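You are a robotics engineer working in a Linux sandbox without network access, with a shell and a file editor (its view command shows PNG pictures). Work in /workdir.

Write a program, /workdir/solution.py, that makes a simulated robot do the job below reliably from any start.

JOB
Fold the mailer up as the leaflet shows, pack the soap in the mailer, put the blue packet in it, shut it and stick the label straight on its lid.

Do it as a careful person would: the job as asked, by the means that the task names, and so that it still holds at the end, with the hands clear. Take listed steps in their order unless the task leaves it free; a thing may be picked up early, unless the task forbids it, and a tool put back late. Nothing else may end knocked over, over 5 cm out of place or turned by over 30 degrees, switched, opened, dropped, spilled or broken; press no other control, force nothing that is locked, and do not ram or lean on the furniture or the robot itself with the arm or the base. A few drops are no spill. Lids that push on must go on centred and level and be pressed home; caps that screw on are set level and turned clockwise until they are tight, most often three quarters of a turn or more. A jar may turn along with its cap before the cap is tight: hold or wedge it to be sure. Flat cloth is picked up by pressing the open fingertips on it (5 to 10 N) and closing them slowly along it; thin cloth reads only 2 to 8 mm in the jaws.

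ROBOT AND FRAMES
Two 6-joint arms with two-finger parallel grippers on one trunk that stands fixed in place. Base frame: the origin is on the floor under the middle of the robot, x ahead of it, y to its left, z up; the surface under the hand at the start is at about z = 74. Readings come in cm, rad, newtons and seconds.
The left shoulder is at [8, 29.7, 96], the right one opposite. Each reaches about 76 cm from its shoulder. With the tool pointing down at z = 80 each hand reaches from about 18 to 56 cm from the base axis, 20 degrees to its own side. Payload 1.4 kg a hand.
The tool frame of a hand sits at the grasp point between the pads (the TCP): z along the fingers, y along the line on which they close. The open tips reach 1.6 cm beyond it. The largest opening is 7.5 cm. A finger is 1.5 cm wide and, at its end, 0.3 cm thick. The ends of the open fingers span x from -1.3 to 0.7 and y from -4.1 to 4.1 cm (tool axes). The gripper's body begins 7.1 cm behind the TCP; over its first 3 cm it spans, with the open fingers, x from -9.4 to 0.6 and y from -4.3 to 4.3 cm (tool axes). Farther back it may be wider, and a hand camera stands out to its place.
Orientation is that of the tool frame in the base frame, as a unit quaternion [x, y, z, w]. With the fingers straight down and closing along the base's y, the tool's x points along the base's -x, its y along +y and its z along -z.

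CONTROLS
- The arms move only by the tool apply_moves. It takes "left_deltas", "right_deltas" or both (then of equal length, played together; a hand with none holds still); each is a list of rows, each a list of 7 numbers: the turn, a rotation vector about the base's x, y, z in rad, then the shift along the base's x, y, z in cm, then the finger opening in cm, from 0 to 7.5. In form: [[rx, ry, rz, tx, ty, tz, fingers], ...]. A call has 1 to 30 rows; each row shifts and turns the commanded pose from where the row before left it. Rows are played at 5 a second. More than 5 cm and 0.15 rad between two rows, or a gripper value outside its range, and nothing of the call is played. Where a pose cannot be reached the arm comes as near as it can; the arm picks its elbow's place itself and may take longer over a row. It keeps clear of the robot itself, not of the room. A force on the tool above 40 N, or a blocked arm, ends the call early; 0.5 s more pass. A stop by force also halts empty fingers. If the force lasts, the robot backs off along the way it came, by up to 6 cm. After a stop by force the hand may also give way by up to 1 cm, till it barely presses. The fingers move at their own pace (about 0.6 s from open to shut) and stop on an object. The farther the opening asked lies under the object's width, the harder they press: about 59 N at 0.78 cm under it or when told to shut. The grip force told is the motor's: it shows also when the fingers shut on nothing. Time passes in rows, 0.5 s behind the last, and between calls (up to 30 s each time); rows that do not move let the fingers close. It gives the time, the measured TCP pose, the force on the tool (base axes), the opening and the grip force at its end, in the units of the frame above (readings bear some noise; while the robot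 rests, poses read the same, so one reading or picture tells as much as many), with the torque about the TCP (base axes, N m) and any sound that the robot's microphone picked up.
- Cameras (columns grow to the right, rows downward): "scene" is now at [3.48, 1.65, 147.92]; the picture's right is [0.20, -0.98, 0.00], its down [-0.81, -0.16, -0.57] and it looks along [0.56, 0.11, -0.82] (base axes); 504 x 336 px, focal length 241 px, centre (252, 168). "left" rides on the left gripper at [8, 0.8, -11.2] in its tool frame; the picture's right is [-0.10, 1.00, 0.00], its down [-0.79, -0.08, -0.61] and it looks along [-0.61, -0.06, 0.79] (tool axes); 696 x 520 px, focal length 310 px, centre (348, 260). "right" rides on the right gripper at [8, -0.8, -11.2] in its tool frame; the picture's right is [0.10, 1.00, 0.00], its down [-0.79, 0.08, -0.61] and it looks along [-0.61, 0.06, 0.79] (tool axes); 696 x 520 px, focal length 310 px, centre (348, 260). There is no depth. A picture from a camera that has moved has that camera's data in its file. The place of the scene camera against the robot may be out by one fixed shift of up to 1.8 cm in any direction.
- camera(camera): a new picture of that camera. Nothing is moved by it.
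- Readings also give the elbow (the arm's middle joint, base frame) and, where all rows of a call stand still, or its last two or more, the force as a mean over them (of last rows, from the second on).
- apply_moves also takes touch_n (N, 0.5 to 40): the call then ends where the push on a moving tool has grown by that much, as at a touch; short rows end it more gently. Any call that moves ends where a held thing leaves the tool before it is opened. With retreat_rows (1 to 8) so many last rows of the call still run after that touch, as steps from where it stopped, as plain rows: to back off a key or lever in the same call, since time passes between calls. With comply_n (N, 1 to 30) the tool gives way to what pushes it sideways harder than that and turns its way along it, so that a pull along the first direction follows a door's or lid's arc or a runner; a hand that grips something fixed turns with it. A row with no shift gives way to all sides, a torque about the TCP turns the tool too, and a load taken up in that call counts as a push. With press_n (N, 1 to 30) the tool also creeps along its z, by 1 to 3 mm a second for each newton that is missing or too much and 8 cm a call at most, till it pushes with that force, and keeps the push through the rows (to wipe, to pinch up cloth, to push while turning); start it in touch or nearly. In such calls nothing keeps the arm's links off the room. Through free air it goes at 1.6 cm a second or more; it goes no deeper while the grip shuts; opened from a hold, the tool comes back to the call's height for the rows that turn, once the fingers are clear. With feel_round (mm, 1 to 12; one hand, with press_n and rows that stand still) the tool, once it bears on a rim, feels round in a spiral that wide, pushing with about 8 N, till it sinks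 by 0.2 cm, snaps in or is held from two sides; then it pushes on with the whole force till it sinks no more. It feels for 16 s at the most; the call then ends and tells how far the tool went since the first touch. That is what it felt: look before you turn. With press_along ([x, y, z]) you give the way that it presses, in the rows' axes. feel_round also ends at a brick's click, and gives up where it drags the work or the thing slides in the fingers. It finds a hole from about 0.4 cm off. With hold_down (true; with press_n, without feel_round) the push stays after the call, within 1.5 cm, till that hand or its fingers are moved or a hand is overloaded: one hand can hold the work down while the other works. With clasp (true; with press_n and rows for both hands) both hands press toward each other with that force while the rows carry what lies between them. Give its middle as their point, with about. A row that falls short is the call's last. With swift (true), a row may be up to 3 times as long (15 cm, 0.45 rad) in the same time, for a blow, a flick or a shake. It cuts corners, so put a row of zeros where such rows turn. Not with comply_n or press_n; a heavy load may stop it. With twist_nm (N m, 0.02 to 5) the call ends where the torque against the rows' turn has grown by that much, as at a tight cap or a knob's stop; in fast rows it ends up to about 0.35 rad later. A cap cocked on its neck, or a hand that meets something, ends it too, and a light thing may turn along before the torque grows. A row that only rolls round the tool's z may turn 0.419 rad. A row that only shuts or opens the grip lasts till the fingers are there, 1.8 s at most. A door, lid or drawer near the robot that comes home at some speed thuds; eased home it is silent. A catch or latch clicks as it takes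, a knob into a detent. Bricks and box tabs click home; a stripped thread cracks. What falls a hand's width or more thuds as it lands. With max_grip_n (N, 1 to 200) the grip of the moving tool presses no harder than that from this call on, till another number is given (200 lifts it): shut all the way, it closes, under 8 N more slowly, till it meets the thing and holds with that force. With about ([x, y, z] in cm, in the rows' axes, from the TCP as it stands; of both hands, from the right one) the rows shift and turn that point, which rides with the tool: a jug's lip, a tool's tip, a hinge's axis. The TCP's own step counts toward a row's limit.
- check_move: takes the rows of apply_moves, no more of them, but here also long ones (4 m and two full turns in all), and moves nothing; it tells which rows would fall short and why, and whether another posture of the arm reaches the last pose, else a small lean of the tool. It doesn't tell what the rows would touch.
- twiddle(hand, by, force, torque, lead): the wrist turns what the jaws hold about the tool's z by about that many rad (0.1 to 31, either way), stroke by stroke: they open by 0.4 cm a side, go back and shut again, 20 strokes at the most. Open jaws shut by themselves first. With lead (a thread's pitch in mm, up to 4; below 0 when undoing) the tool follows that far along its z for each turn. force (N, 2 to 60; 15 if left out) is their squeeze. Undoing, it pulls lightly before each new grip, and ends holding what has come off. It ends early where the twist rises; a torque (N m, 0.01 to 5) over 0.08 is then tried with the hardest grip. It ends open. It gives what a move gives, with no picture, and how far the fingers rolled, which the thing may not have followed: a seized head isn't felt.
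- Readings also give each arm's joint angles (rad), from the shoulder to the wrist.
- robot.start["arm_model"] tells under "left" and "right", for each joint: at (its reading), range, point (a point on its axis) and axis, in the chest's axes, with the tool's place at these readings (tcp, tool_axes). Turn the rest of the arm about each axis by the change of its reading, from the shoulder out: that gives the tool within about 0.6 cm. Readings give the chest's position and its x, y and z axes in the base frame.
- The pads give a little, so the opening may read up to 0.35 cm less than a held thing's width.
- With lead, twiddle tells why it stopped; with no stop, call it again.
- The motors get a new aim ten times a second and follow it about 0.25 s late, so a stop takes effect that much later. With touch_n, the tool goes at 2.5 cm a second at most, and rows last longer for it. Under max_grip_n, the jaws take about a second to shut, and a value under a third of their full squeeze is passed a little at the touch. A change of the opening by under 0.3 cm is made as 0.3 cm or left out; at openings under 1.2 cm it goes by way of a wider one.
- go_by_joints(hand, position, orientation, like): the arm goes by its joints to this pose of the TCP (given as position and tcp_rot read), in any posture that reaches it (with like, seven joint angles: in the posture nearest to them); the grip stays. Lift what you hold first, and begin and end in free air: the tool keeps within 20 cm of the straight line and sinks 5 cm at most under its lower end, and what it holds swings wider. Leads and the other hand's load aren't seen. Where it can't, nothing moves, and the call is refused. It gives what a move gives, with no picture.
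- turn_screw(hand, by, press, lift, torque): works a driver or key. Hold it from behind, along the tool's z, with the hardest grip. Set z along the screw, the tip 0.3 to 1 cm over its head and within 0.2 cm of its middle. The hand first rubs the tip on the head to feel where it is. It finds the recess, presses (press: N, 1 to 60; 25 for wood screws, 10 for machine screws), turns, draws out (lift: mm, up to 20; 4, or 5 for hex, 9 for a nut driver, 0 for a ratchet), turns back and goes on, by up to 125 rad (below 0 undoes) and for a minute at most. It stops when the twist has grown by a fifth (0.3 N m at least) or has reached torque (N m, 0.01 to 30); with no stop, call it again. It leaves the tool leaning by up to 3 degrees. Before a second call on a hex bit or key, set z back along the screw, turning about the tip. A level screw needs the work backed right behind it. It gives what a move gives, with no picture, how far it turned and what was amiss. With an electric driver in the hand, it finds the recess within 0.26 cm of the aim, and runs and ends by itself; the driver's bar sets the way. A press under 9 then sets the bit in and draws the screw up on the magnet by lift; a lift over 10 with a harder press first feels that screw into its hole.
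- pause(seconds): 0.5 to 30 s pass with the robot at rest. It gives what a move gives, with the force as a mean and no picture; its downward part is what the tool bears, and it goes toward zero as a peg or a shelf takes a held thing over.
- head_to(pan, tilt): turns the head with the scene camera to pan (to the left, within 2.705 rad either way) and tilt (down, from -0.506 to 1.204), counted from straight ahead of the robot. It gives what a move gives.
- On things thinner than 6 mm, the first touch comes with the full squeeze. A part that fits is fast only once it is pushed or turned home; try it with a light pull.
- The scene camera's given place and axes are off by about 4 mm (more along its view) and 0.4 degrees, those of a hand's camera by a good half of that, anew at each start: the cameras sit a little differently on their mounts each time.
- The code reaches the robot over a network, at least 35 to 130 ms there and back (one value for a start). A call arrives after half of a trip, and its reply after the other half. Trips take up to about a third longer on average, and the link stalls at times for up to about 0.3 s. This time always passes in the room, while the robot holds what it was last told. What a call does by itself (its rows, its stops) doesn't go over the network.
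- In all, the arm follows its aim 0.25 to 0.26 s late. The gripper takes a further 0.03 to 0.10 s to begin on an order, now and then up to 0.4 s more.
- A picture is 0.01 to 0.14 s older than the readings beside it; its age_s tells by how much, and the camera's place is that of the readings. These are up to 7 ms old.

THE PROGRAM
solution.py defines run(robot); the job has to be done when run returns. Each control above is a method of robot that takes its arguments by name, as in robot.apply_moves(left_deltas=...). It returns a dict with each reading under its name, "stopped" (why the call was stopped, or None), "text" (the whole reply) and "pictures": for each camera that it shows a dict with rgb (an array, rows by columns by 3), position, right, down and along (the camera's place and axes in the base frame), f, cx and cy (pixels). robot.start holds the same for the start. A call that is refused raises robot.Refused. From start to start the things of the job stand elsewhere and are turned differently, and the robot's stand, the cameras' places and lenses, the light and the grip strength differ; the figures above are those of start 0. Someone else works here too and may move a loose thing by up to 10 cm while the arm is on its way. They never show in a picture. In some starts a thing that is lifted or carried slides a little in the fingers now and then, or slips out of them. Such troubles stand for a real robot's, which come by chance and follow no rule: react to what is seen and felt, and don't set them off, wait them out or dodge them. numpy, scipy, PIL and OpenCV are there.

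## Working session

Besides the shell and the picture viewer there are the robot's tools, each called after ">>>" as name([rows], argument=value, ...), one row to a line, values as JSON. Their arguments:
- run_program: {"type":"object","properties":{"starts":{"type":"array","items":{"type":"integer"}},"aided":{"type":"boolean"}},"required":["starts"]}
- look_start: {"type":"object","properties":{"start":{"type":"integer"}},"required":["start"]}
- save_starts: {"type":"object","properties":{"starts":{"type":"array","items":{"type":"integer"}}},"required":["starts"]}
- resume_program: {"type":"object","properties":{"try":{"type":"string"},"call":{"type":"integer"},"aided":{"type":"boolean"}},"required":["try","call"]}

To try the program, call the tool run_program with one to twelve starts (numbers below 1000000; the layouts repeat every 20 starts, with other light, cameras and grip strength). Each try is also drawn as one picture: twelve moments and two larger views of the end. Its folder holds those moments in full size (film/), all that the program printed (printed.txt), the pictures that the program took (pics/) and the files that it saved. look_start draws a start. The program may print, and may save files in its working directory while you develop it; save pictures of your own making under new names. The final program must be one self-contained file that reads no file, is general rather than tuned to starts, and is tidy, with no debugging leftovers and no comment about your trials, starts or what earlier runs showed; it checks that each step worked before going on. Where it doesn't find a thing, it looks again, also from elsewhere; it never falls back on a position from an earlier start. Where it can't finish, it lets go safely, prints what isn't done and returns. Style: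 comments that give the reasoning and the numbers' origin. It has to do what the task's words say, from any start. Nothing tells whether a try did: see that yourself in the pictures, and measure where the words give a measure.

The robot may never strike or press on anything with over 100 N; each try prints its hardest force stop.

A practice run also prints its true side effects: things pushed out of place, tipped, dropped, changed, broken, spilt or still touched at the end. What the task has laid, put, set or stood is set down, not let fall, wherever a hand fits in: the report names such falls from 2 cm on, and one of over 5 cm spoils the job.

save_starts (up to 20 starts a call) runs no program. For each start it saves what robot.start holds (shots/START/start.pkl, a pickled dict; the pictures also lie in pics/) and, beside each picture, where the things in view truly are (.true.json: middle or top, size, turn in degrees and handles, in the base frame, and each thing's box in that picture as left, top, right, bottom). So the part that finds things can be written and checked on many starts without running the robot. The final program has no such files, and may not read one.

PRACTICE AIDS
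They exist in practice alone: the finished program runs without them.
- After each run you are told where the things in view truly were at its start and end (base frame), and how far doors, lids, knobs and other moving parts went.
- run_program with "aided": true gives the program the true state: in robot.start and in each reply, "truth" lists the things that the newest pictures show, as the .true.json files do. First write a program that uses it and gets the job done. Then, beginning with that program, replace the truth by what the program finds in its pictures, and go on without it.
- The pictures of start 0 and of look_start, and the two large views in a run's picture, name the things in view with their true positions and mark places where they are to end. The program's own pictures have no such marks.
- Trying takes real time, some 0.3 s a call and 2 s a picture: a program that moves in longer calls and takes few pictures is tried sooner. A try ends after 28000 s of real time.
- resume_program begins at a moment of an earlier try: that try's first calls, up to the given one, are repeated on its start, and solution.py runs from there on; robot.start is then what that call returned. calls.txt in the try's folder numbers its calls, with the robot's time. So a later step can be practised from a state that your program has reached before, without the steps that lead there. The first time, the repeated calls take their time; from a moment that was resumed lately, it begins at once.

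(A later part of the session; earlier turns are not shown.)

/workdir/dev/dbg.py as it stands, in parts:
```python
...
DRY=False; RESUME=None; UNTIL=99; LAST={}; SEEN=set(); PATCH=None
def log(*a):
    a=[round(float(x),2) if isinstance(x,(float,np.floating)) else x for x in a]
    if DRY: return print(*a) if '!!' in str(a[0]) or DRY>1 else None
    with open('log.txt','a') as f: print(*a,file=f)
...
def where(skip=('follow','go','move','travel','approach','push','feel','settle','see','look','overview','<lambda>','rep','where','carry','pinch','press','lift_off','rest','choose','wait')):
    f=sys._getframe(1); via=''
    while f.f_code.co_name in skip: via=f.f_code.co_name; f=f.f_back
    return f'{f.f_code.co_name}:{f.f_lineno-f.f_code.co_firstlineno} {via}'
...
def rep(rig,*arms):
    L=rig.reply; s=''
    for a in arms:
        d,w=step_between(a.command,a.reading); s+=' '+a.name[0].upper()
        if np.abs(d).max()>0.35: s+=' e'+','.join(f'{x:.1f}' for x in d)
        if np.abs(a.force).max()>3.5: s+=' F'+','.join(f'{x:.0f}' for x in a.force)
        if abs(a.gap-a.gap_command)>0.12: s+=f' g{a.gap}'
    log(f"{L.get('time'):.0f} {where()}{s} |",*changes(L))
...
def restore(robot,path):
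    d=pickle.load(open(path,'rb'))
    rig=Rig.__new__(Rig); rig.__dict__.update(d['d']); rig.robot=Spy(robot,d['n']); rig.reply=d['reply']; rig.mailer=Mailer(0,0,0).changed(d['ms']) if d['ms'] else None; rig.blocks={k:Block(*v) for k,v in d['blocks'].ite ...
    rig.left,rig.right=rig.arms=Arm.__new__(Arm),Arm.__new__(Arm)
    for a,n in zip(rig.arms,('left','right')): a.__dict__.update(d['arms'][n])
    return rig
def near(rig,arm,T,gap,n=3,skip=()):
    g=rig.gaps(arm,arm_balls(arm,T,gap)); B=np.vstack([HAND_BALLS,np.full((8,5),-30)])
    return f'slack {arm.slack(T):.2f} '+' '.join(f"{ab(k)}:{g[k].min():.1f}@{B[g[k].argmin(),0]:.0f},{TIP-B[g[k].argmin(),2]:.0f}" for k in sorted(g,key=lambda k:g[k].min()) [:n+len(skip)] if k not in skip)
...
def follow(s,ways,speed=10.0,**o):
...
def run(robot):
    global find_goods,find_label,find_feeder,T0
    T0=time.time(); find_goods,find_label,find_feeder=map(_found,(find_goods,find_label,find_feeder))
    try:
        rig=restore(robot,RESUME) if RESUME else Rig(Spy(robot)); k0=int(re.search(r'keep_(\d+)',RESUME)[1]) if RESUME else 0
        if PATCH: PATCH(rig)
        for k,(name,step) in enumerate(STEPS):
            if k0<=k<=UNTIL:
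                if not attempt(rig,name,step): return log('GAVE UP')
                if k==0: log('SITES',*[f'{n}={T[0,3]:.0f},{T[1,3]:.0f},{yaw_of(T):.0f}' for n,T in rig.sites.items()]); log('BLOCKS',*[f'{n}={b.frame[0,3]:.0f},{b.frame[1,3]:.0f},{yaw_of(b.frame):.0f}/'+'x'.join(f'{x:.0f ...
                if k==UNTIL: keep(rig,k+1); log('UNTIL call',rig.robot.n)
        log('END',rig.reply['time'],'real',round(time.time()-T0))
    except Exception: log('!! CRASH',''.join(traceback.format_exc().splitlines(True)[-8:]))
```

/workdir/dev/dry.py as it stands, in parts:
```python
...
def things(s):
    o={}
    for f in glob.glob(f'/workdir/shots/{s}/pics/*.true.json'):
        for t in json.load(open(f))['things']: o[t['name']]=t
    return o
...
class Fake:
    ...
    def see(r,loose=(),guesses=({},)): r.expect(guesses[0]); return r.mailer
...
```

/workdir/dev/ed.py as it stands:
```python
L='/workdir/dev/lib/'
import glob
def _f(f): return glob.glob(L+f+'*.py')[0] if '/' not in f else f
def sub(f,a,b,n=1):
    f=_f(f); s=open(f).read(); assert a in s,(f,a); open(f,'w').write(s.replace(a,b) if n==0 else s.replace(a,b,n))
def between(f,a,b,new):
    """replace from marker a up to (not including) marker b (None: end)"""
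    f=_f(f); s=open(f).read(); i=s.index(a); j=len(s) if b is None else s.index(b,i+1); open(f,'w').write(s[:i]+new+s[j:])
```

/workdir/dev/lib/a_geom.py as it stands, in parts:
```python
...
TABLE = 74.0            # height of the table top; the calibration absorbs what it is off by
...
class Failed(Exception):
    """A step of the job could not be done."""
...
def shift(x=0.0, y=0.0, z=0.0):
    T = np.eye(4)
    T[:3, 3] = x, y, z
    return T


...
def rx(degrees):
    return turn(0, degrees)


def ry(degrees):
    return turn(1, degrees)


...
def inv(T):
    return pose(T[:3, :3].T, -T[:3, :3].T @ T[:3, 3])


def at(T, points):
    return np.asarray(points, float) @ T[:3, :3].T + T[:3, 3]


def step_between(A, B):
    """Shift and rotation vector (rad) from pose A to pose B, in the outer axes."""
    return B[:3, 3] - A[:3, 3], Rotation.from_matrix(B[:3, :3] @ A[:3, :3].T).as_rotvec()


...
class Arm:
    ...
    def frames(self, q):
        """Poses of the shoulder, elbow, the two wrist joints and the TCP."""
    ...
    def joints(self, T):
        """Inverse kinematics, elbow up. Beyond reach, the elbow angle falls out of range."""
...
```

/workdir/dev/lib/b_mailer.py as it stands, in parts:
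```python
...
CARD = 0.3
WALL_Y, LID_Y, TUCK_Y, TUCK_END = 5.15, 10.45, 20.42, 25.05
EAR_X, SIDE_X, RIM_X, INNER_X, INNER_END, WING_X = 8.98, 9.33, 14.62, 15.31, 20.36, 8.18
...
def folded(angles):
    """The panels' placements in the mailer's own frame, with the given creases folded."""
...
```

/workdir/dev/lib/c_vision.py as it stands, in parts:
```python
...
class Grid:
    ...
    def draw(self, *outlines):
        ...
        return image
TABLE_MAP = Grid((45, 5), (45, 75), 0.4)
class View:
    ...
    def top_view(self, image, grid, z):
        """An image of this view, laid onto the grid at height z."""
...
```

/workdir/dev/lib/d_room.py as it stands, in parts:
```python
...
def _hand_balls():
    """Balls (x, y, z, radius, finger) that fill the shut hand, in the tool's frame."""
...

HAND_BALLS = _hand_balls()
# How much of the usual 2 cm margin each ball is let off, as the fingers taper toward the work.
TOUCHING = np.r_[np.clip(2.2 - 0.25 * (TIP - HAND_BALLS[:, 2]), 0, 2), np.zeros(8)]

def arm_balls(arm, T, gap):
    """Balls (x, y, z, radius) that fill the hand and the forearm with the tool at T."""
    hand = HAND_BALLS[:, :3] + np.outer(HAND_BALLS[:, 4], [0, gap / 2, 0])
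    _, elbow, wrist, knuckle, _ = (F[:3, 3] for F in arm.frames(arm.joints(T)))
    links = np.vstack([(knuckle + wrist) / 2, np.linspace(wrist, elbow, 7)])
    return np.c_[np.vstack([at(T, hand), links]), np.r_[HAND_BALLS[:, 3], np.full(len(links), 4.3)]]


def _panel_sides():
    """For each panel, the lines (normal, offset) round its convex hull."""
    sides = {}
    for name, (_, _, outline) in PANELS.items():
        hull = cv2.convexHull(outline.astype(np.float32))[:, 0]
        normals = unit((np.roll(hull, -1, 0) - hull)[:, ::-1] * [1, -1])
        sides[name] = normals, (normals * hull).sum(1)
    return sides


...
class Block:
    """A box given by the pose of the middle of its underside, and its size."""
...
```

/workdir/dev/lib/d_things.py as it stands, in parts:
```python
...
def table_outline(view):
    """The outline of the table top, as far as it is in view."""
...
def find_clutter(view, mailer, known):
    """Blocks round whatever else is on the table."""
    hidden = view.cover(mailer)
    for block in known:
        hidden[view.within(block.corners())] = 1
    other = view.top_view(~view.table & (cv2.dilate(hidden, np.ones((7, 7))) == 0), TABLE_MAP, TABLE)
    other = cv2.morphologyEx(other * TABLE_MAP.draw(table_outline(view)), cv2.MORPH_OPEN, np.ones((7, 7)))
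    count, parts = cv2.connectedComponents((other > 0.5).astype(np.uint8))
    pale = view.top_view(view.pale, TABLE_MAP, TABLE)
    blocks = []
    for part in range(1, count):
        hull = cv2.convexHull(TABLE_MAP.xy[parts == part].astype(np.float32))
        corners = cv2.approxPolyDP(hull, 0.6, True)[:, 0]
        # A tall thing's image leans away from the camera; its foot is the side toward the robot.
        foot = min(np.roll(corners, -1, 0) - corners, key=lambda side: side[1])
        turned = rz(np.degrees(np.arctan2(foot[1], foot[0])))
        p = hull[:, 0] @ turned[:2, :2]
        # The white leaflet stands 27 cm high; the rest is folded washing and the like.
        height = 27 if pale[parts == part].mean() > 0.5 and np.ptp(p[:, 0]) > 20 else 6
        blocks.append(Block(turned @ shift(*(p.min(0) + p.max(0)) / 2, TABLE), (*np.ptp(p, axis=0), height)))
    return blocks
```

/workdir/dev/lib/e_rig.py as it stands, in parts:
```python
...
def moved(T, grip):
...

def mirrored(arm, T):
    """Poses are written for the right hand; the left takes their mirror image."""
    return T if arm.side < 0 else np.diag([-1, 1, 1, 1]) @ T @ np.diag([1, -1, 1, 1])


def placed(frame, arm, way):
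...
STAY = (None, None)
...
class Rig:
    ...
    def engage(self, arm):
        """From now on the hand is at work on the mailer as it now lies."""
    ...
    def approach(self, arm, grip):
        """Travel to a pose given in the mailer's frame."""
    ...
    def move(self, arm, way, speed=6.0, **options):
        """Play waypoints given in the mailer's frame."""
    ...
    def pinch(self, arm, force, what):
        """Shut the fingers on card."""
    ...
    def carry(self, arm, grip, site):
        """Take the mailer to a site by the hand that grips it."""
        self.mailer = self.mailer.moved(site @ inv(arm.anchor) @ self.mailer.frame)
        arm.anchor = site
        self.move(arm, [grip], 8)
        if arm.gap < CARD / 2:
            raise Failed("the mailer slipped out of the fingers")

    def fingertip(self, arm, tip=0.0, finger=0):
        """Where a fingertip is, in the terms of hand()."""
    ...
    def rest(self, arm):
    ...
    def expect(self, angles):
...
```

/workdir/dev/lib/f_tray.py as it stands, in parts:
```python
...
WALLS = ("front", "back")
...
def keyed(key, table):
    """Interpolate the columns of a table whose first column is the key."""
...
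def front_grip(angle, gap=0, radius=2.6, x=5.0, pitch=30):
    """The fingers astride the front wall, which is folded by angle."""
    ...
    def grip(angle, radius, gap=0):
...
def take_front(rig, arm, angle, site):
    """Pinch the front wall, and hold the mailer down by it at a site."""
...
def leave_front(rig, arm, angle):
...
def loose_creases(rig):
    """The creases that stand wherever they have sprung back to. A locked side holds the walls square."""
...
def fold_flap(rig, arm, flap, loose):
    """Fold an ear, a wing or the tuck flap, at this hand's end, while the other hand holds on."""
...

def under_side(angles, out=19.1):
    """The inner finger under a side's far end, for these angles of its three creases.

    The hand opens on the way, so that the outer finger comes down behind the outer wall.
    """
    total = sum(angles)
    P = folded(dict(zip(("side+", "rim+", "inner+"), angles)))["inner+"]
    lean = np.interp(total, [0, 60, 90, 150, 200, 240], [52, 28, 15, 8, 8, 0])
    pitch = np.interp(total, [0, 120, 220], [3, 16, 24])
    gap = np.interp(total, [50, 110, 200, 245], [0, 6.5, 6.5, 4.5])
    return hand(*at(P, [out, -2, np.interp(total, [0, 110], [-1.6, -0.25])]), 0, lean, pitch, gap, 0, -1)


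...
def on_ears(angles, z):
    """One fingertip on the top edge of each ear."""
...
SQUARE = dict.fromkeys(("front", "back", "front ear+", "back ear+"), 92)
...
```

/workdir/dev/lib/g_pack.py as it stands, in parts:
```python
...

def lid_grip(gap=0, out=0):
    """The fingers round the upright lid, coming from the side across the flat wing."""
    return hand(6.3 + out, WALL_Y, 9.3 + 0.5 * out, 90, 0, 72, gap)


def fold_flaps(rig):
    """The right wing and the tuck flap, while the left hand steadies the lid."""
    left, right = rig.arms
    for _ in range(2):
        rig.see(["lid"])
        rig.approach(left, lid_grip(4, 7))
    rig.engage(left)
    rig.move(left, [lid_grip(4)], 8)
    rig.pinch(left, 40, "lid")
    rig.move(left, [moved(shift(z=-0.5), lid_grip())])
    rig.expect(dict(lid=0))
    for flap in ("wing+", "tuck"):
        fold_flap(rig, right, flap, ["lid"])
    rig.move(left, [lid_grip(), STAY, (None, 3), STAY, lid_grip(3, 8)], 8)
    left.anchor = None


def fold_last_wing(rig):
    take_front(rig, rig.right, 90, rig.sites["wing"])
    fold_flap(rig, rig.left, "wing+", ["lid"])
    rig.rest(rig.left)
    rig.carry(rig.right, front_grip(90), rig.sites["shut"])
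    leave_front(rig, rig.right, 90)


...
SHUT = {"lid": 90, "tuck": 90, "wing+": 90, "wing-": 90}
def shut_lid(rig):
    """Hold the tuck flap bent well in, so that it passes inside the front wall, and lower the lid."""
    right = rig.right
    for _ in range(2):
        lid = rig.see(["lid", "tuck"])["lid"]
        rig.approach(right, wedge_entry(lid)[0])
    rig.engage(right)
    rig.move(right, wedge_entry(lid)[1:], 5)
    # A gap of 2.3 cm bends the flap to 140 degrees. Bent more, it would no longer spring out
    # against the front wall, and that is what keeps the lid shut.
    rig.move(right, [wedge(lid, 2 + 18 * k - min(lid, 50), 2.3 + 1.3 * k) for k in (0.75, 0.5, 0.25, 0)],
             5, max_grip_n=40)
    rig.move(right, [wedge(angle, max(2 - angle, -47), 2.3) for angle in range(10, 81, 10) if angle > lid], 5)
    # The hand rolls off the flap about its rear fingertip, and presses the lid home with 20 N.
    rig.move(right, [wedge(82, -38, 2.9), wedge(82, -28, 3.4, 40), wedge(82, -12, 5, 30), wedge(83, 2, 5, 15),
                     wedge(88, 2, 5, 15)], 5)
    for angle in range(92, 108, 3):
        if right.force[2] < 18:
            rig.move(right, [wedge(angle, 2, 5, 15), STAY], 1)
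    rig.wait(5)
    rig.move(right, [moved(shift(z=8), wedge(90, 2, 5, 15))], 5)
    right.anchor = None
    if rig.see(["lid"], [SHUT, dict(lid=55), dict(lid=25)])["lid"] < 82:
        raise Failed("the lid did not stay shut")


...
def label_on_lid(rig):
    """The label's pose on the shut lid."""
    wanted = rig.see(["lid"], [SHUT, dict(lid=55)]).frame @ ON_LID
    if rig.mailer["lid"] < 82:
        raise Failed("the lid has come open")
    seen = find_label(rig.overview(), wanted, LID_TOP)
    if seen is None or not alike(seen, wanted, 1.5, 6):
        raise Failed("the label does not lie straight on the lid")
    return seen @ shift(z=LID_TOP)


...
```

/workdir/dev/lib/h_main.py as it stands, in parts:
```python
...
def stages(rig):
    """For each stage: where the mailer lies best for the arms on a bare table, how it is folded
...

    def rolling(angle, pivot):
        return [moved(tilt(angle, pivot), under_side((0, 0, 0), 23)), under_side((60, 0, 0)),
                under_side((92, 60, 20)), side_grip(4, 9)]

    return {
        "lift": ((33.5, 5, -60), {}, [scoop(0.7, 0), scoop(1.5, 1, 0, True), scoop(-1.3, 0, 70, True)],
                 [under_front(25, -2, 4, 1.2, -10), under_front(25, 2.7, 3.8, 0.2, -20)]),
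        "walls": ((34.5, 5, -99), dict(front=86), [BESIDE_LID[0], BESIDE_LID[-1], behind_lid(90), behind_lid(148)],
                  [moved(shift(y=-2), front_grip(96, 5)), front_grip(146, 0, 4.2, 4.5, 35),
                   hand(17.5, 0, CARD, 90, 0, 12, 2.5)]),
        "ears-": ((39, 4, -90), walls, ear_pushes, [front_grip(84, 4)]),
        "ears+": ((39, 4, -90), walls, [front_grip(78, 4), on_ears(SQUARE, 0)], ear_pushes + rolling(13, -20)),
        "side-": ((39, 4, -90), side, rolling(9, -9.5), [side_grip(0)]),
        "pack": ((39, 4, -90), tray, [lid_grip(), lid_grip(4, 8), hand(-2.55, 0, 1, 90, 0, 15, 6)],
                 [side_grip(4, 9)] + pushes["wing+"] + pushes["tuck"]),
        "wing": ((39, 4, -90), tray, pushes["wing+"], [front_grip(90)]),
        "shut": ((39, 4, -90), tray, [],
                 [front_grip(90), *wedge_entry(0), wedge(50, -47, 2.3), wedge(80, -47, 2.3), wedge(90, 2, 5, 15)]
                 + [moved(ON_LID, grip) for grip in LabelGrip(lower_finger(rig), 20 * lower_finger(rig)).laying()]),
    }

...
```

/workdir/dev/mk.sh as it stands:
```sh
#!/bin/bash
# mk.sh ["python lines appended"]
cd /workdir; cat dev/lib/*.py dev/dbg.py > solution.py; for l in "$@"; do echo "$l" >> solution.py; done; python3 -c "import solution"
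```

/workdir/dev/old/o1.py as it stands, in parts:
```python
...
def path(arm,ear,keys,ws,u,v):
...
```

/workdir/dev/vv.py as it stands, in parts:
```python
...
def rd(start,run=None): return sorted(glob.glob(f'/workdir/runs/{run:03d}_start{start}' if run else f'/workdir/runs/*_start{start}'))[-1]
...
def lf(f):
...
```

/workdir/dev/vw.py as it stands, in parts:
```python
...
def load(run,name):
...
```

View /workdir/v/a.png

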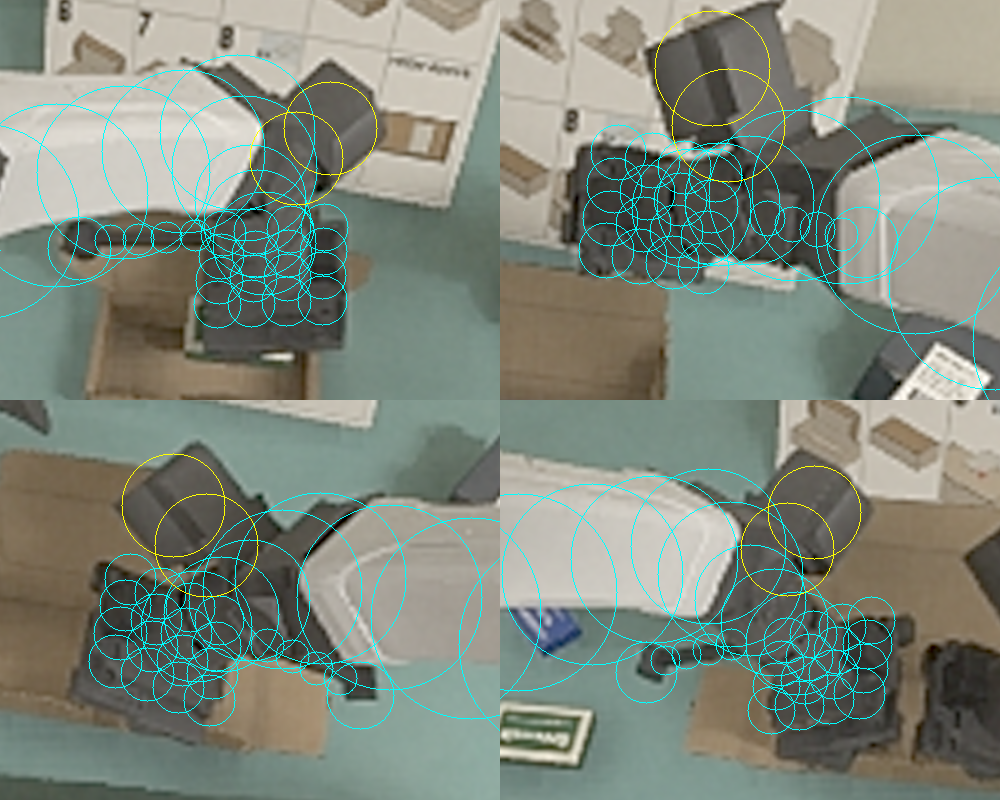

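```bash
cd /workdir; cp -r dev/lib dev/lib_057
cat > /tmp/e1.py <<'E'
import sys; sys.path.insert(0,'/workdir/dev')
from ed import *
sub('d_room','np.zeros(8)]','np.zeros(len(LINK_RADII))]')
sub('d_room','HAND_BALLS = _hand_balls()\n','HAND_BALLS = _hand_balls()\nLINK_RADII = [3.5] * 2 + [4.3] * 8      # the wrist\'s motor, which juts out, and the forearm\n')
between('d_room','    _, elbow, wrist, knuckle, _ = (F','\n\ndef _panel_sides','''    _, elbow, wrist, knuckle, _ = arm.frames(arm.joints(T))
    links = at(knuckle, [(-7, 0, 0), (-4, 0, 0), (0, 0, -arm.WRIST / 2)]), np.linspace(wrist[:3, 3], elbow[:3, 3], 7)
    return np.c_[np.vstack([at(T, hand), *links]), np.r_[HAND_BALLS[:, 3], LINK_RADII]]
''')
sub('/workdir/dev/dbg.py','np.full((8,5),-30)','np.full((10,5),-30)')
sub('e_','''def mirrored(arm, T):''','''def drawn_back(grip, distance):
    return grip[0] @ shift(z=-distance), grip[1]


def mirrored(arm, T):''')
between('f_','def under_side(angles',None,'''def lid_grip(gap=0, out=0, back=90):
    """The fingers round the upright lid, coming from the side across the flat wing."""
    return moved(shift(y=WALL_Y) @ rx(back - 90), hand(6.3 + out, 0, 9.3 + 0.5 * out, 90, 0, 72, gap))


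def take_lid(rig):
    """Pinch the lid with the left hand, stand it upright and hold the mailer down by it."""
    left = rig.left
    for _ in range(2):
        back = rig.see(loose_creases(rig))["back"]
        rig.approach(left, lid_grip(4, 7, back))
    rig.engage(left)
    rig.move(left, [lid_grip(4, 0, back)], 8)
    rig.pinch(left, 40, "lid")
    rig.move(left, [lid_grip(), moved(shift(z=-0.5), lid_grip())], 4)
    rig.expect(dict(back=90, lid=0))


def leave_lid(rig):
    rig.move(rig.left, [lid_grip(), STAY, (None, 4), STAY, lid_grip(4, 8)], 8)
    rig.left.anchor = None


# --------------------------------------------------------------------------- the double side walls
# A side has three creases: under its outer wall, under its narrow rim and under its inner wall.

LOCKED = (90, 81, 99)
SPRUNG = [(0, 0, 0), (25, 0, 0), (52, 0, 0), (52, 35, 10), (52, 55, 20), (52, 52, 64)]  # let go at any stage
HALF_ROLLED = (92, 60, 20)
TIPPED = 14                 # how far the mailer is tipped to get a finger under a flat side
# Rows of (sum of the three angles, the hand's lean, pitch and gap, how far out on the blank the
# inner fingertip is, and how far under the card). At first the side's edge rests on that finger's
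# back; later its tip pushes, and the hand opens so that the other comes down behind the outer wall.
ROLLING = [(0, 65, 3, 0, 17.9, 2.8), (60, 28, 9, 1, 18.2, 1.2), (90, 15, 13, 4.3, 18.5, 0.5),
           (110, 13, 15, 6.5, 18.7, 0.25), (150, 8, 18, 6.5, 19.1, 0.25), (200, 8, 22, 6.5, 19.1, 0.25),
           (245, 0, 24, 4.5, 19.1, 0.25)]


def side_creases(angles, end="+"):
    return {name + end: angle for name, angle in zip(("side", "rim", "inner"), angles)}


def under_side(angles, clear=0.0):
    """The inner finger under a side's far end."""
    lean, pitch, gap, out, under = keyed(sum(angles), ROLLING)
    return hand(*at(folded(side_creases(angles))["inner+"], [out, -2, -under - clear]), 0, lean, pitch, gap, 0, -1)


def tilt(angle, pivot):
    """Raises the +x end by angle about the line x = pivot."""
    return shift(x=pivot) @ ry(-angle) @ shift(x=-pivot)


def side_entry(angles, pivot):
    """The fingers' way in under the tipped mailer's side, low enough to pass however it sags."""
    low = moved(tilt(TIPPED, pivot), under_side(angles, 2.8))
    return drawn_back(low, 5.5), low


def round_side(angle, gap):
    """The fingers round a side that has been rolled but is not locked, its outer wall at angle."""
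    return moved(tilt(angle - 92, SIDE_X), hand(7.3, -2, 4, 0, 8, 22, gap))


def side_grip(gap, z=2.3):
    """The fingers astride a side's double wall."""
    return hand(9.0, -1.6, z, 0, 0, 24, gap)


def see_side(rig, arm, *likely):
    """The angles of the side at this hand's end."""
    mailer = rig.see(loose_creases(rig), [side_creases(angles, arm.end) for angles in (*likely, *SPRUNG, LOCKED)])
    return np.array([mailer[name] for name in side_creases(LOCKED, arm.end)])


def roll(rig, arm, angles, *stages):
    """Lead the side's far end on from these angles through the stages. Returns the last angles."""
    for stage in np.maximum(angles, stages):
        rig.move(arm, [under_side(between) for between in np.linspace(angles, stage, 7)[1:]])
        angles = stage
    return angles


def raise_side(rig, arm, angles, holding, pivot):
    """Stand a side's outer wall up and begin to roll the rest over. Returns its angles.

    The other hand tips the mailer about x = pivot, so that this one can get under the side.
    holding(k) is its grip, from k = 0 (tipped) to 1 (down again).
    """
    holder = rig.other(arm)
    rolled = sum(angles) > 150      # a finger under its end would then push the outer wall outward
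    entry = (drawn_back(round_side(angles[0], 7), 5), round_side(angles[0], 7)) if rolled else side_entry(angles, pivot)
    rig.approach(arm, entry[0])
    rig.see(loose_creases(rig))
    rig.engage(arm)
    if rolled:
        rig.move(holder, [holding(1)], 5)
        rig.move(arm, [*entry] + [round_side(angle, 4.8) for angle in np.linspace(angles[0], 92, 5)])
        return np.r_[92, angles[1:]]

    def together(k):
        return (moved(tilt(TIPPED * (1 - k), pivot), under_side(np.maximum(angles, (10 + 50 * k, 0, 0)))),
                moved(tilt(-TIPPED * (1 - k), -pivot), holding(k)))

    under, held = zip(*map(together, np.linspace(0, 1, 5)))
    rig.move(holder, held[:1], 5)
    rig.move(arm, [*entry, under[0]])
    rig.follow({arm: placed(arm.anchor, arm, under[1:]), holder: placed(holder.anchor, holder, held[1:])}, 6)
    if holder.gap < CARD / 2:
        raise Failed("the mailer slipped out of the fingers")
    angles = roll(rig, arm, np.maximum(angles, (60, 0, 0)), (92, 15, 12), HALF_ROLLED)
    if see_side(rig, arm, angles)[0] < 70:
        raise Failed("a side wall did not come up")
    return angles


def lock_side(rig, arm, angles):
    """Roll the inner wall down, and squeeze the double wall until its tab clicks into the floor's slot.

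    A hard squeeze drags the tab across the floor, but tilts the rim; under a light one the rim can
    settle, and a push down seats the tab.
    """
    heard = rig.clicks
    rig.engage(arm)
    roll(rig, arm, angles, (92, 92, 30), (92, 92, 65))
    for _ in range(4):
        for gap, z in ((3, 1.9), (2.2, 1.8), (1.2, 2.2)):
            if gap < arm.gap_command:
                rig.move(arm, [side_grip(gap, z), STAY], 3, max_grip_n=45)
        rig.move(arm, [side_grip(0)] + [STAY] * 8, 4, max_grip_n=7)
        if arm.gap < 2 * CARD:
            raise Failed("a side wall got away")
        for z in (1.8, 1.3, 0.8):
            if rig.clicks == heard:
                rig.move(arm, [side_grip(0, z), STAY], 2)
        rig.move(arm, [(None, 1.6)])
        rig.move(arm, [side_grip(1.6)], 4)
        if rig.clicks > heard:
            return
    # Let it spring open between the fingers, or it would cling to them.
    rig.move(arm, [round_side(92, 4.8), round_side(52, 4.8), round_side(52, 7), drawn_back(round_side(52, 7), 5)])
    rig.expect(side_creases(SPRUNG[-1], arm.end))
    raise Failed("a side wall did not click into the floor")


def expect_locked(rig, arm):
    rig.expect(dict.fromkeys((*WALLS, "front ear" + arm.end, "back ear" + arm.end), 90))
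    rig.expect(side_creases(LOCKED, arm.end))


def first_side(rig):
    left, right = rig.arms
    angles = see_side(rig, right)
    if tuple(angles) != LOCKED:
        if left.anchor is None:
            take_front(rig, left, 84, rig.sites["ears+"])
        # Lifted, the mailer hangs from its front wall at 78 degrees. Set down, that wall is pressed
        # down and square; its ear then rubs on the outer wall and keeps it so.
        angles = raise_side(rig, right, angles,
                            lambda k: moved(tilt(1.5 * k, 20), front_grip(78 if k == 0 else 84 + 7 * k)), -20)
        rig.expect({"front": 90, **side_creases(angles)})
        leave_front(rig, left, 90)
        take_lid(rig)       # while the back wall leans, its ear's corner stands in the rim's way
        lock_side(rig, right, angles)
        rig.pinch(right, 15, "side wall")
        leave_lid(rig)
    expect_locked(rig, right)


def second_side(rig):
    left, right = rig.arms
    rig.approach(left, hand(22, -2, 16, 0, 25, 10))
    angles = see_side(rig, left)
    if right.anchor is None:
        rig.approach(right, side_grip(4, 9))
        rig.see()
        rig.engage(right)
        rig.move(right, [side_grip(4, 9), side_grip(4)])
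        rig.pinch(right, 15, "side wall")
    if tuple(angles) != LOCKED:
        rig.carry(right, side_grip(0), rig.sites["side-"])
        lock_side(rig, left, raise_side(rig, left, angles, lambda k: side_grip(0, 2.3 - 0.3 * k), -9.5))
        leave_side(rig, left)
    expect_locked(rig, left)
    rig.carry(right, side_grip(0), rig.sites["pack"])
    leave_side(rig, right)


def leave_side(rig, arm):
    rig.move(arm, [(None, 4)])
    rig.move(arm, [side_grip(4, 9)])
    arm.anchor = None
    rig.rest(arm)


''')
between('g_','def lid_grip(','def fold_last_wing','''def fold_flaps(rig):
    """The right wing and the tuck flap, while the left hand steadies the lid."""
    take_lid(rig)
    for flap in ("wing+", "tuck"):
        fold_flap(rig, rig.right, flap, [])
    leave_lid(rig)


''')
sub('g_','''    if rig.see(["lid"], [SHUT, dict(lid=55), dict(lid=25)])["lid"] < 82:''','''    rig.expect(SHUT)
    rig.rest(right)
    if rig.see(["lid"], [{}, dict(lid=55), dict(lid=25)])["lid"] < 78:      # if not, it springs back to 55''')
sub('g_','''rig.mailer["lid"] < 82:''','''rig.mailer["lid"] < 78:''')
sub('h_','''    def rolling(angle, pivot):
        return [moved(tilt(angle, pivot), under_side((0, 0, 0), 23)), under_side((60, 0, 0)),
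                under_side((92, 60, 20)), side_grip(4, 9)]''','''    def rolling(pivot):
        return [*side_entry(SPRUNG[0], pivot), under_side((60, 0, 0)), under_side(HALF_ROLLED), side_grip(4, 9)]''')
sub('h_','[front_grip(78, 4), on_ears(SQUARE, 0)], ear_pushes + rolling(13, -20))','[front_grip(78, 4), lid_grip(4, 7, 74)], ear_pushes + rolling(-20))')
sub('h_','rolling(9, -9.5)','rolling(-9.5)')
sub('/workdir/dev/dbg.py','''        rig=restore(robot,RESUME)''','''        global RESUME
        if isinstance(RESUME,list):
            def far(f):
                r=pickle.load(open(f,'rb'))['reply']; return sum(np.abs(np.array(r[k])-robot.start[k]).sum() for k in('left_position','right_position'))+.3*abs(r['time']-robot.start['time'])
            RESUME=min(RESUME,key=far); log('RESUME',RESUME,far(RESUME))
        rig=restore(robot,RESUME)''')
sub('/workdir/dev/dbg.py','''    for a in arms:
        d,w=step_between(a.command,a.reading); s+=' '+a.name[0].upper()''','''    if 'push' in where() and not DRY:
        s+=' tip'+','.join(f'{x:.1f}' for x in rig.fingertip(arms[0]))+' hold'+','.join(f'{x:.1f}' for x in rig.fingertip(rig.other(arms[0])))
        s+=''.join(' piv'+','.join(f'{x:.1f}' for x in at(inv(arms[0].anchor),t['pivot'])) for t in L.get('truth',[]) if t['name']=='mailer tuck flap')
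    for a in arms:
        d,w=step_between(a.command,a.reading); s+=' '+a.name[0].upper()''')
E
python3 /tmp/e1.py; cat dev/dry.py; cat > dev/rs <<'E'
#!/usr/bin/env python3
"""rs RUN:START:K ... ["py line" ...]: build for resuming; prints try and call"""
import sys,re,pickle,subprocess
fs=[];ls=[]
for a in sys.argv[1:]:
    if re.fullmatch(r'\d+:\d+:\w+',a):
        r,s,k=a.split(':'); f=f'/workdir/runs/{int(r):03d}_start{s}/keep_{k}.pkl'; fs.append(f); print(f'{int(r):03d}_start{s}',pickle.load(open(f,'rb'))['n'])
    else: ls.append(a)
subprocess.run(['/workdir/dev/mk.sh',f'RESUME={fs}',*ls])
E
chmod +x dev/rs; time dev/dry 14 2
```

```text
"""dry.py layouts... : whole job with a fake robot; uses runs/*/keep_1.pkl of that layout if there is one"""
import sys,glob,json,pickle,time
sys.path.insert(0,'/workdir')
import solution as S
from solution import *
def things(s):
    o={}
    for f in glob.glob(f'/workdir/shots/{s}/pics/*.true.json'):
        for t in json.load(open(f))['things']: o[t['name']]=t
    return o
SD=set_down; DN=draw_near
class Ref(Exception): pass
class Fake:
    Refused=Ref
    def __init__(s,start): s.start=start; s.t=0
    def bind(s,rig): s.rig=rig; s.P={a.name:a.command.copy() for a in rig.arms}; s.g={a.name:a.gap_command for a in rig.arms}
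    def reply(s,stop=None):
        stack=[f.name for f in S.traceback.extract_stack()]
        r=dict(text='heard: click' if 'lock_side' in stack else '',stopped=stop,time=round(s.t))
        for n,T in s.P.items(): r.update({n+'_tcp_rot':Rotation.from_matrix(T[:3,:3]).as_quat(),n+'_position':T[:3,3].copy(),n+'_ft_force':[0,0,0],n+'_finger_gap':max(s.g[n],s.width if n=='left' else .3)})
        return r
    width=.3
    def pause(s,seconds): s.t+=seconds; return s.reply()
    def apply_moves(s,**k):
        for a in s.rig.arms:
            for r in k.get(a.name+'_deltas',[]):
                assert np.linalg.norm(r[:3])<.15 and np.linalg.norm(r[3:6])<5 and 0<=r[6]<=7.5
                T=s.P[a.name]; s.P[a.name]=pose(cv2.Rodrigues(np.array(r[:3],float))[0]@T[:3,:3],T[:3,3]+r[3:6]); s.g[a.name]=r[6]
        s.t+=.6+.2*max(len(k.get(n+'_deltas',[])) for n in('left','right')); return s.reply()
def setup(s):
    robot=Fake(pickle.load(open(f'/workdir/shots/{s}/start.pkl','rb'))); th=things(s)
    W={n:on_table(*th[k]['centre'][:2],th[k]['yaw']) for n,k in(('soap','soap'),('packet','blue packet'),('label','label'))}; W['feeder']=W['label']@FEEDER_FROM_LABEL
    ks=[f for f in sorted(glob.glob('/workdir/runs/*/keep_1.pkl')) if int(f.split('start')[1].split('/')[0])%20==s]
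    if ks: rig=restore(robot,ks[-1])
    else:
        rig=Rig(Spy(robot)); rig.mailer=Mailer(*th['mailer']['centre'][:2],th['mailer']['yaw']); rig.table=np.float32([[20,-50],[80,-50],[80,80],[20,80]])
        rig.blocks={n:Block(W[n],SIZES[n]) for n in SIZES}; rig.blocks['leaflet']=Block(on_table(max(72,rig.mailer['x']+30),0,0),(8,36,27))
        for a in rig.arms: a.command=a.reading=rig.rest_pose(a); a.gap=a.gap_command=0
    robot.bind(rig)
    def see(r,loose=(),guesses=({},)): r.expect(guesses[0]); return r.mailer
    class V: camera=np.eye(4)
    def feel(r,arm,T,force,speed):
        fn=sys._getframe(1).f_code.co_name
        r.go(arm,shift(z=dict(lift_lid=.7,fold_front=2.2,pick_up=0,set_down=.5).get(fn,1.2))@T); return fn!='pick_up'
    def look_for(r,n): r.blocks[n]=Block(W[n],SIZES[n])
    def find_goods(v,n,*a,**k): robot.width=GOODS[n][2]; return W[n]
    def set_down(r,n,goal,f=SD):
        c=at(goal,r.left.load); W[n]=on_table(*c.mean(0)[:2],np.degrees(np.arctan2(*(c[0]-c[1])[1::-1]))); f(r,n,goal); robot.width=.3
        if sys._getframe(1).f_code.co_name!='pack': print('   aside',n,W[n][:2,3].round())
    def draw_near(r,n,p): W[n]=DN(r,n,p); print('   drawn',n); return W[n]
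    S.draw_near=draw_near; Rig.see=see; Rig.look=Rig.overview=lambda *a:V(); Rig.feel=feel
    S.look_for=look_for; S.find_goods=find_goods; S.find_label=lambda v,near,h:near; S.set_down=set_down
    S.is_packed=lambda r,v,n: alike(W[n],r.mailer.frame,7,999)
    return rig
if __name__=='__main__':
  S.DRY=2 if '-v' in sys.argv else 1
  for s in [int(a) for a in sys.argv[1:] if a!='-v']:
    t0=time.time(); rig=setup(s)
    rig.sites={name:choose_site(rig,*stage) for name,stage in stages(rig).items()}
    print('LAYOUT',s,f'{time.time()-t0:.0f}s',*[f'{n}={T[0,3]:.0f},{T[1,3]:.0f},{yaw_of(T):.0f}' for n,T in rig.sites.items()])
    for name,step in STEPS[1:]:
        if not attempt(rig,name,step): break
    print('   end',rig.reply['time'],f'cpu {time.time()-t0:.0f}s')
LAYOUT 14 6s lift=34,5,-60 walls=32,9,-91 ears-=39,4,-90 ears+=39,0,-94 side-=39,4,-90 pack=37,2,-90 wing=39,4,-90 shut=40,6,-90
   aside soap [32. 40.]
   aside packet [46. 42.]
   !! left arm -0.9 take_front:11 carry
   !! left arm -0.8 take_front:12 move
   !! right thing 1 -1.8 fold_flap:8 move
   !! right trunk -0.0 fold_flap:5 approach
   !! right trunk -0.0 fold_flap:8 move
!! TROUBLE 6 a side wall got away ['first_side', 'lock_side'] 
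   end 341 cpu 15s
LAYOUT 2 1s lift=34,5,-60 walls=32,5,-95 ears-=39,4,-90 ears+=37,6,-82 side-=39,4,-90 pack=39,4,-90 wing=39,4,-90 shut=40,6,-90
   aside packet [41. 42.]
!! TROUBLE 6 a side wall got away ['first_side', 'lock_side'] 
   end 324 cpu 9s
real	0m25.317s
user	0m24.913s
sys	0m0.271s
```

```bash
cd /workdir; python3 - <<'E'
import sys;sys.path.insert(0,'/workdir/dev')
from dry import *
for s in (14,1,2,3):
    th=things(s); print([ (k,{a:b for a,b in v.items() if a not in('name','box')}) for k,v in th.items() if 'mailer' not in k and k not in('soap','blue packet','label','label feeder')])
E
grep -h "^BLOCKS" runs/057_start*/log.txt | cut -c1-230; cat dev/lay.py | head -20; ls runs/057_start21/*.png runs/057_start21/film | head -3; tail -5 runs/057_start21/printed.txt
```

```text
[]
[('bottle cap', {'centre': [33.7, -65.5, 75.1], 'size': [2.9, 2.9, 2.2], 'yaw': 90.0, 'tilt': 0, 'foot_top_z': [74.0, 76.2]})]
[]
[]
BLOCKS feeder=38,-25,-108/12x12x8 soap=34,49,86/8x5x2 packet=31,34,36/6x4x2 thing 1=73,13,-98/51x28x27 thing 2=37,67,-157/26x15x6
BLOCKS feeder=59,-25,-90/12x12x8 soap=33,49,70/8x5x2 packet=52,28,114/6x4x2 thing 1=80,24,-95/51x24x27 thing 2=44,71,-83/21x26x6
BLOCKS feeder=59,-26,-84/12x12x8 soap=57,25,80/8x5x2 packet=36,37,114/6x4x2 thing 1=79,-12,-91/50x21x27 thing 2=43,57,-90/22x24x6 thing 3=32,77,-90/2x2x6 thing 4=45,79,-90/1x3x6 thing 5=50,79,-90/1x2x6
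BLOCKS feeder=49,-33,-126/12x12x8 soap=32,30,158/8x5x2 packet=51,23,52/6x4x2 thing 1=78,-0,-98/52x29x27 thing 2=42,62,-88/22x24x6 thing 3=32,78,-90/2x2x6
import sys;sys.path.insert(0,'/workdir'); sys.path.insert(0,'/workdir/dev')
from solution import *
import json,glob,pickle
from PIL import Image
def things(s):
    o={}
    for f in glob.glob(f'/workdir/shots/{s}/pics/*.true.json'):
        for t in json.load(open(f))['things']: o[t['name']]=t
    return o
def scene(s):
    p=pickle.load(open(f'/workdir/shots/{s}/start.pkl','rb'))['pictures']['scene']; return View(p,camera_pose(p))
if __name__=='__main__':
    ims=[]; names={}
    for s in range(20):
        v=scene(s); im=v.top_view(v.rgb,TABLE).astype(np.uint8).copy()
        def P(p): return np.round((np.array(p)[...,:2]-MAP_ORIGIN)/MAP_STEP).astype(np.int32)
        for n,t in things(s).items():
            if not n.startswith('mailer') and 'size' in t:
                names.setdefault(n,t['size']); c=at(on_table(*t['centre'][:2],t.get('yaw',0)),np.array([[1,1,0],[-1,1,0],[-1,-1,0],[1,-1,0]])*t['size']/2); cv2.polylines(im,[P(c)],True,(255,255,0),1)
        cv2.circle(im,tuple(map(int,P([39,4]))),3,(255,0,255),-1)
runs/057_start21/film.png

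runs/057_start21/film:
```

```bash
cd /workdir; cat > dev/t4.py <<'E'
import sys;sys.path.insert(0,'/workdir/dev')
from vv import *
for s in (21,22,23,34):
    f=[f for f in sorted(glob.glob(rd(s,57)+'/view_*scene*'))][2]; v=lf(f)
    m=cv2.morphologyEx((~v.table).astype(np.uint8),cv2.MORPH_OPEN,np.ones((3,3)))
    other=v.top_view(m,TABLE_MAP,TABLE)*TABLE_MAP.draw(table_outline(v)); other=cv2.morphologyEx(other,cv2.MORPH_OPEN,np.ones((7,7)))
    n,parts=cv2.connectedComponents((other>.5).astype(np.uint8)); k=max(range(1,n),key=lambda k:((parts==k)&(TABLE_MAP.xy[...,0]>66)).sum())
    h=cv2.convexHull(TABLE_MAP.xy[parts==k].astype(np.float32)); print(s,cv2.approxPolyDP(h,1.2,True)[:,0].round(1).tolist(),v.camera[:3,3])
E
python3 dev/t4.py
```

```text
21 [[82.80000305175781, 37.20000076293945], [62.0, 32.400001525878906], [57.599998474121094, -9.600000381469727], [83.5999984741211, -13.600000381469727]] [  1.95   1.63 146.81]
22 [[89.5999984741211, 48.79999923706055], [70.0, 41.20000076293945], [66.4000015258789, 0.0], [80.4000015258789, -2.0], [89.5999984741211, -0.800000011920929]] [  4.56  -0.72 146.2 ]
23 [[89.5999984741211, 12.399999618530273], [69.5999984741211, 10.0], [55.599998474121094, -23.600000381469727], [56.0, -32.0], [59.599998474121094, -34.79999923706055], [89.19999694824219, -37.599998474121094]] [  4.94  -0.11 146.71]
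34 [[88.80000305175781, 24.399999618530273], [30.799999237060547, 22.399999618530273], [26.399999618530273, 12.800000190734863], [30.399999618530273, -10.399999618530273], [37.599998474121094, -18.0], [88.4000015258789, -27.600000381469727]] [  1.16   1.43 146.21]
```

```bash
cd /workdir; cat > /tmp/e2.py <<'E'
import sys; sys.path.insert(0,'/workdir/dev')
from ed import *
between('d_things','        # The white leaflet stands','    return blocks','''        frame, (width, depth) = turned @ shift(*(p.min(0) + p.max(0)) / 2, TABLE), np.ptp(p, axis=0)
        if pale[parts == part].mean() > 0.5 and width > 20:     # the leaflet: 30 cm tall, and leaning back
            blocks.append(Block(frame @ shift(y=-depth / 2) @ rx(-18) @ shift(y=depth / 2), (width, depth, 30)))
        else:                                                   # folded washing and the like
            blocks.append(Block(frame, (width, depth, 6)))
''')
sub('e_','''        arm.anchor = site
        self.move(arm, [grip], 8)''','''        arm.anchor, other = site, self.other(arm)
        gaps = self.gaps(other, arm_balls(other, other.here, other.gap),
                         others=arm_balls(arm, *placed(site, arm, [grip])[0]))
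        if min(gap.min() for gap in gaps.values()) < 1:
            self.rest(other)
        self.move(arm, [grip], 8)''')
sub('e_','''        self.mailer = self.mailer.moved(site @ inv(arm.anchor) @ self.mailer.frame)
        arm.anchor, other = site, self.other(arm)
        gaps = self.gaps(other, arm_balls(other, other.here, other.gap),
                         others=arm_balls(arm, *placed(site, arm, [grip])[0]))
        if min(gap.min() for gap in gaps.values()) < 1:
            self.rest(other)
''','''        other, mailer = self.other(arm), self.mailer.moved(site @ inv(arm.anchor) @ self.mailer.frame)
        gaps = self.gaps(other, arm_balls(other, other.here, other.gap), mailer,
                         arm_balls(arm, *placed(site, arm, [grip])[0]))
        if min(gap.min() for gap in gaps.values()) < 1:
            self.rest(other)
        self.mailer, arm.anchor = mailer, site
''')
sub('/workdir/dev/dry.py',"s.width if n=='left' else .3)","s.width if n=='left' else .3,.9*('lock_side' in stack))")
E
python3 /tmp/e2.py; time dev/dry 2 1 3
```

```text
LAYOUT 2 1s lift=34,5,-60 walls=32,5,-95 ears-=39,4,-90 ears+=37,6,-82 side-=39,4,-90 pack=39,4,-90 wing=39,4,-90 shut=40,6,-90
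   aside packet [41. 42.]
   end 640 cpu 19s
LAYOUT 1 9s lift=32,9,-56 walls=30,13,-87 ears-=39,16,-90 ears+=39,6,-90 side-=39,4,-90 pack=39,4,-90 wing=38,6,-90 shut=39,8,-90
   aside packet [48. 45.]
   !! right thing 1 -0.9 fold_flap:8 move
   !! right feeder -0.1 raise_side:9 approach
   !! right feeder -1.3 raise_side:23 move
   end 702 cpu 39s
LAYOUT 3 1s lift=34,5,-60 walls=34,5,-99 ears-=39,4,-90 ears+=39,6,-86 side-=39,4,-90 pack=39,2,-90 wing=39,4,-90 shut=40,6,-90
   aside soap [26. 40.]
   end 652 cpu 26s
real	1m26.181s
user	1m23.983s
sys	0m0.540s
```

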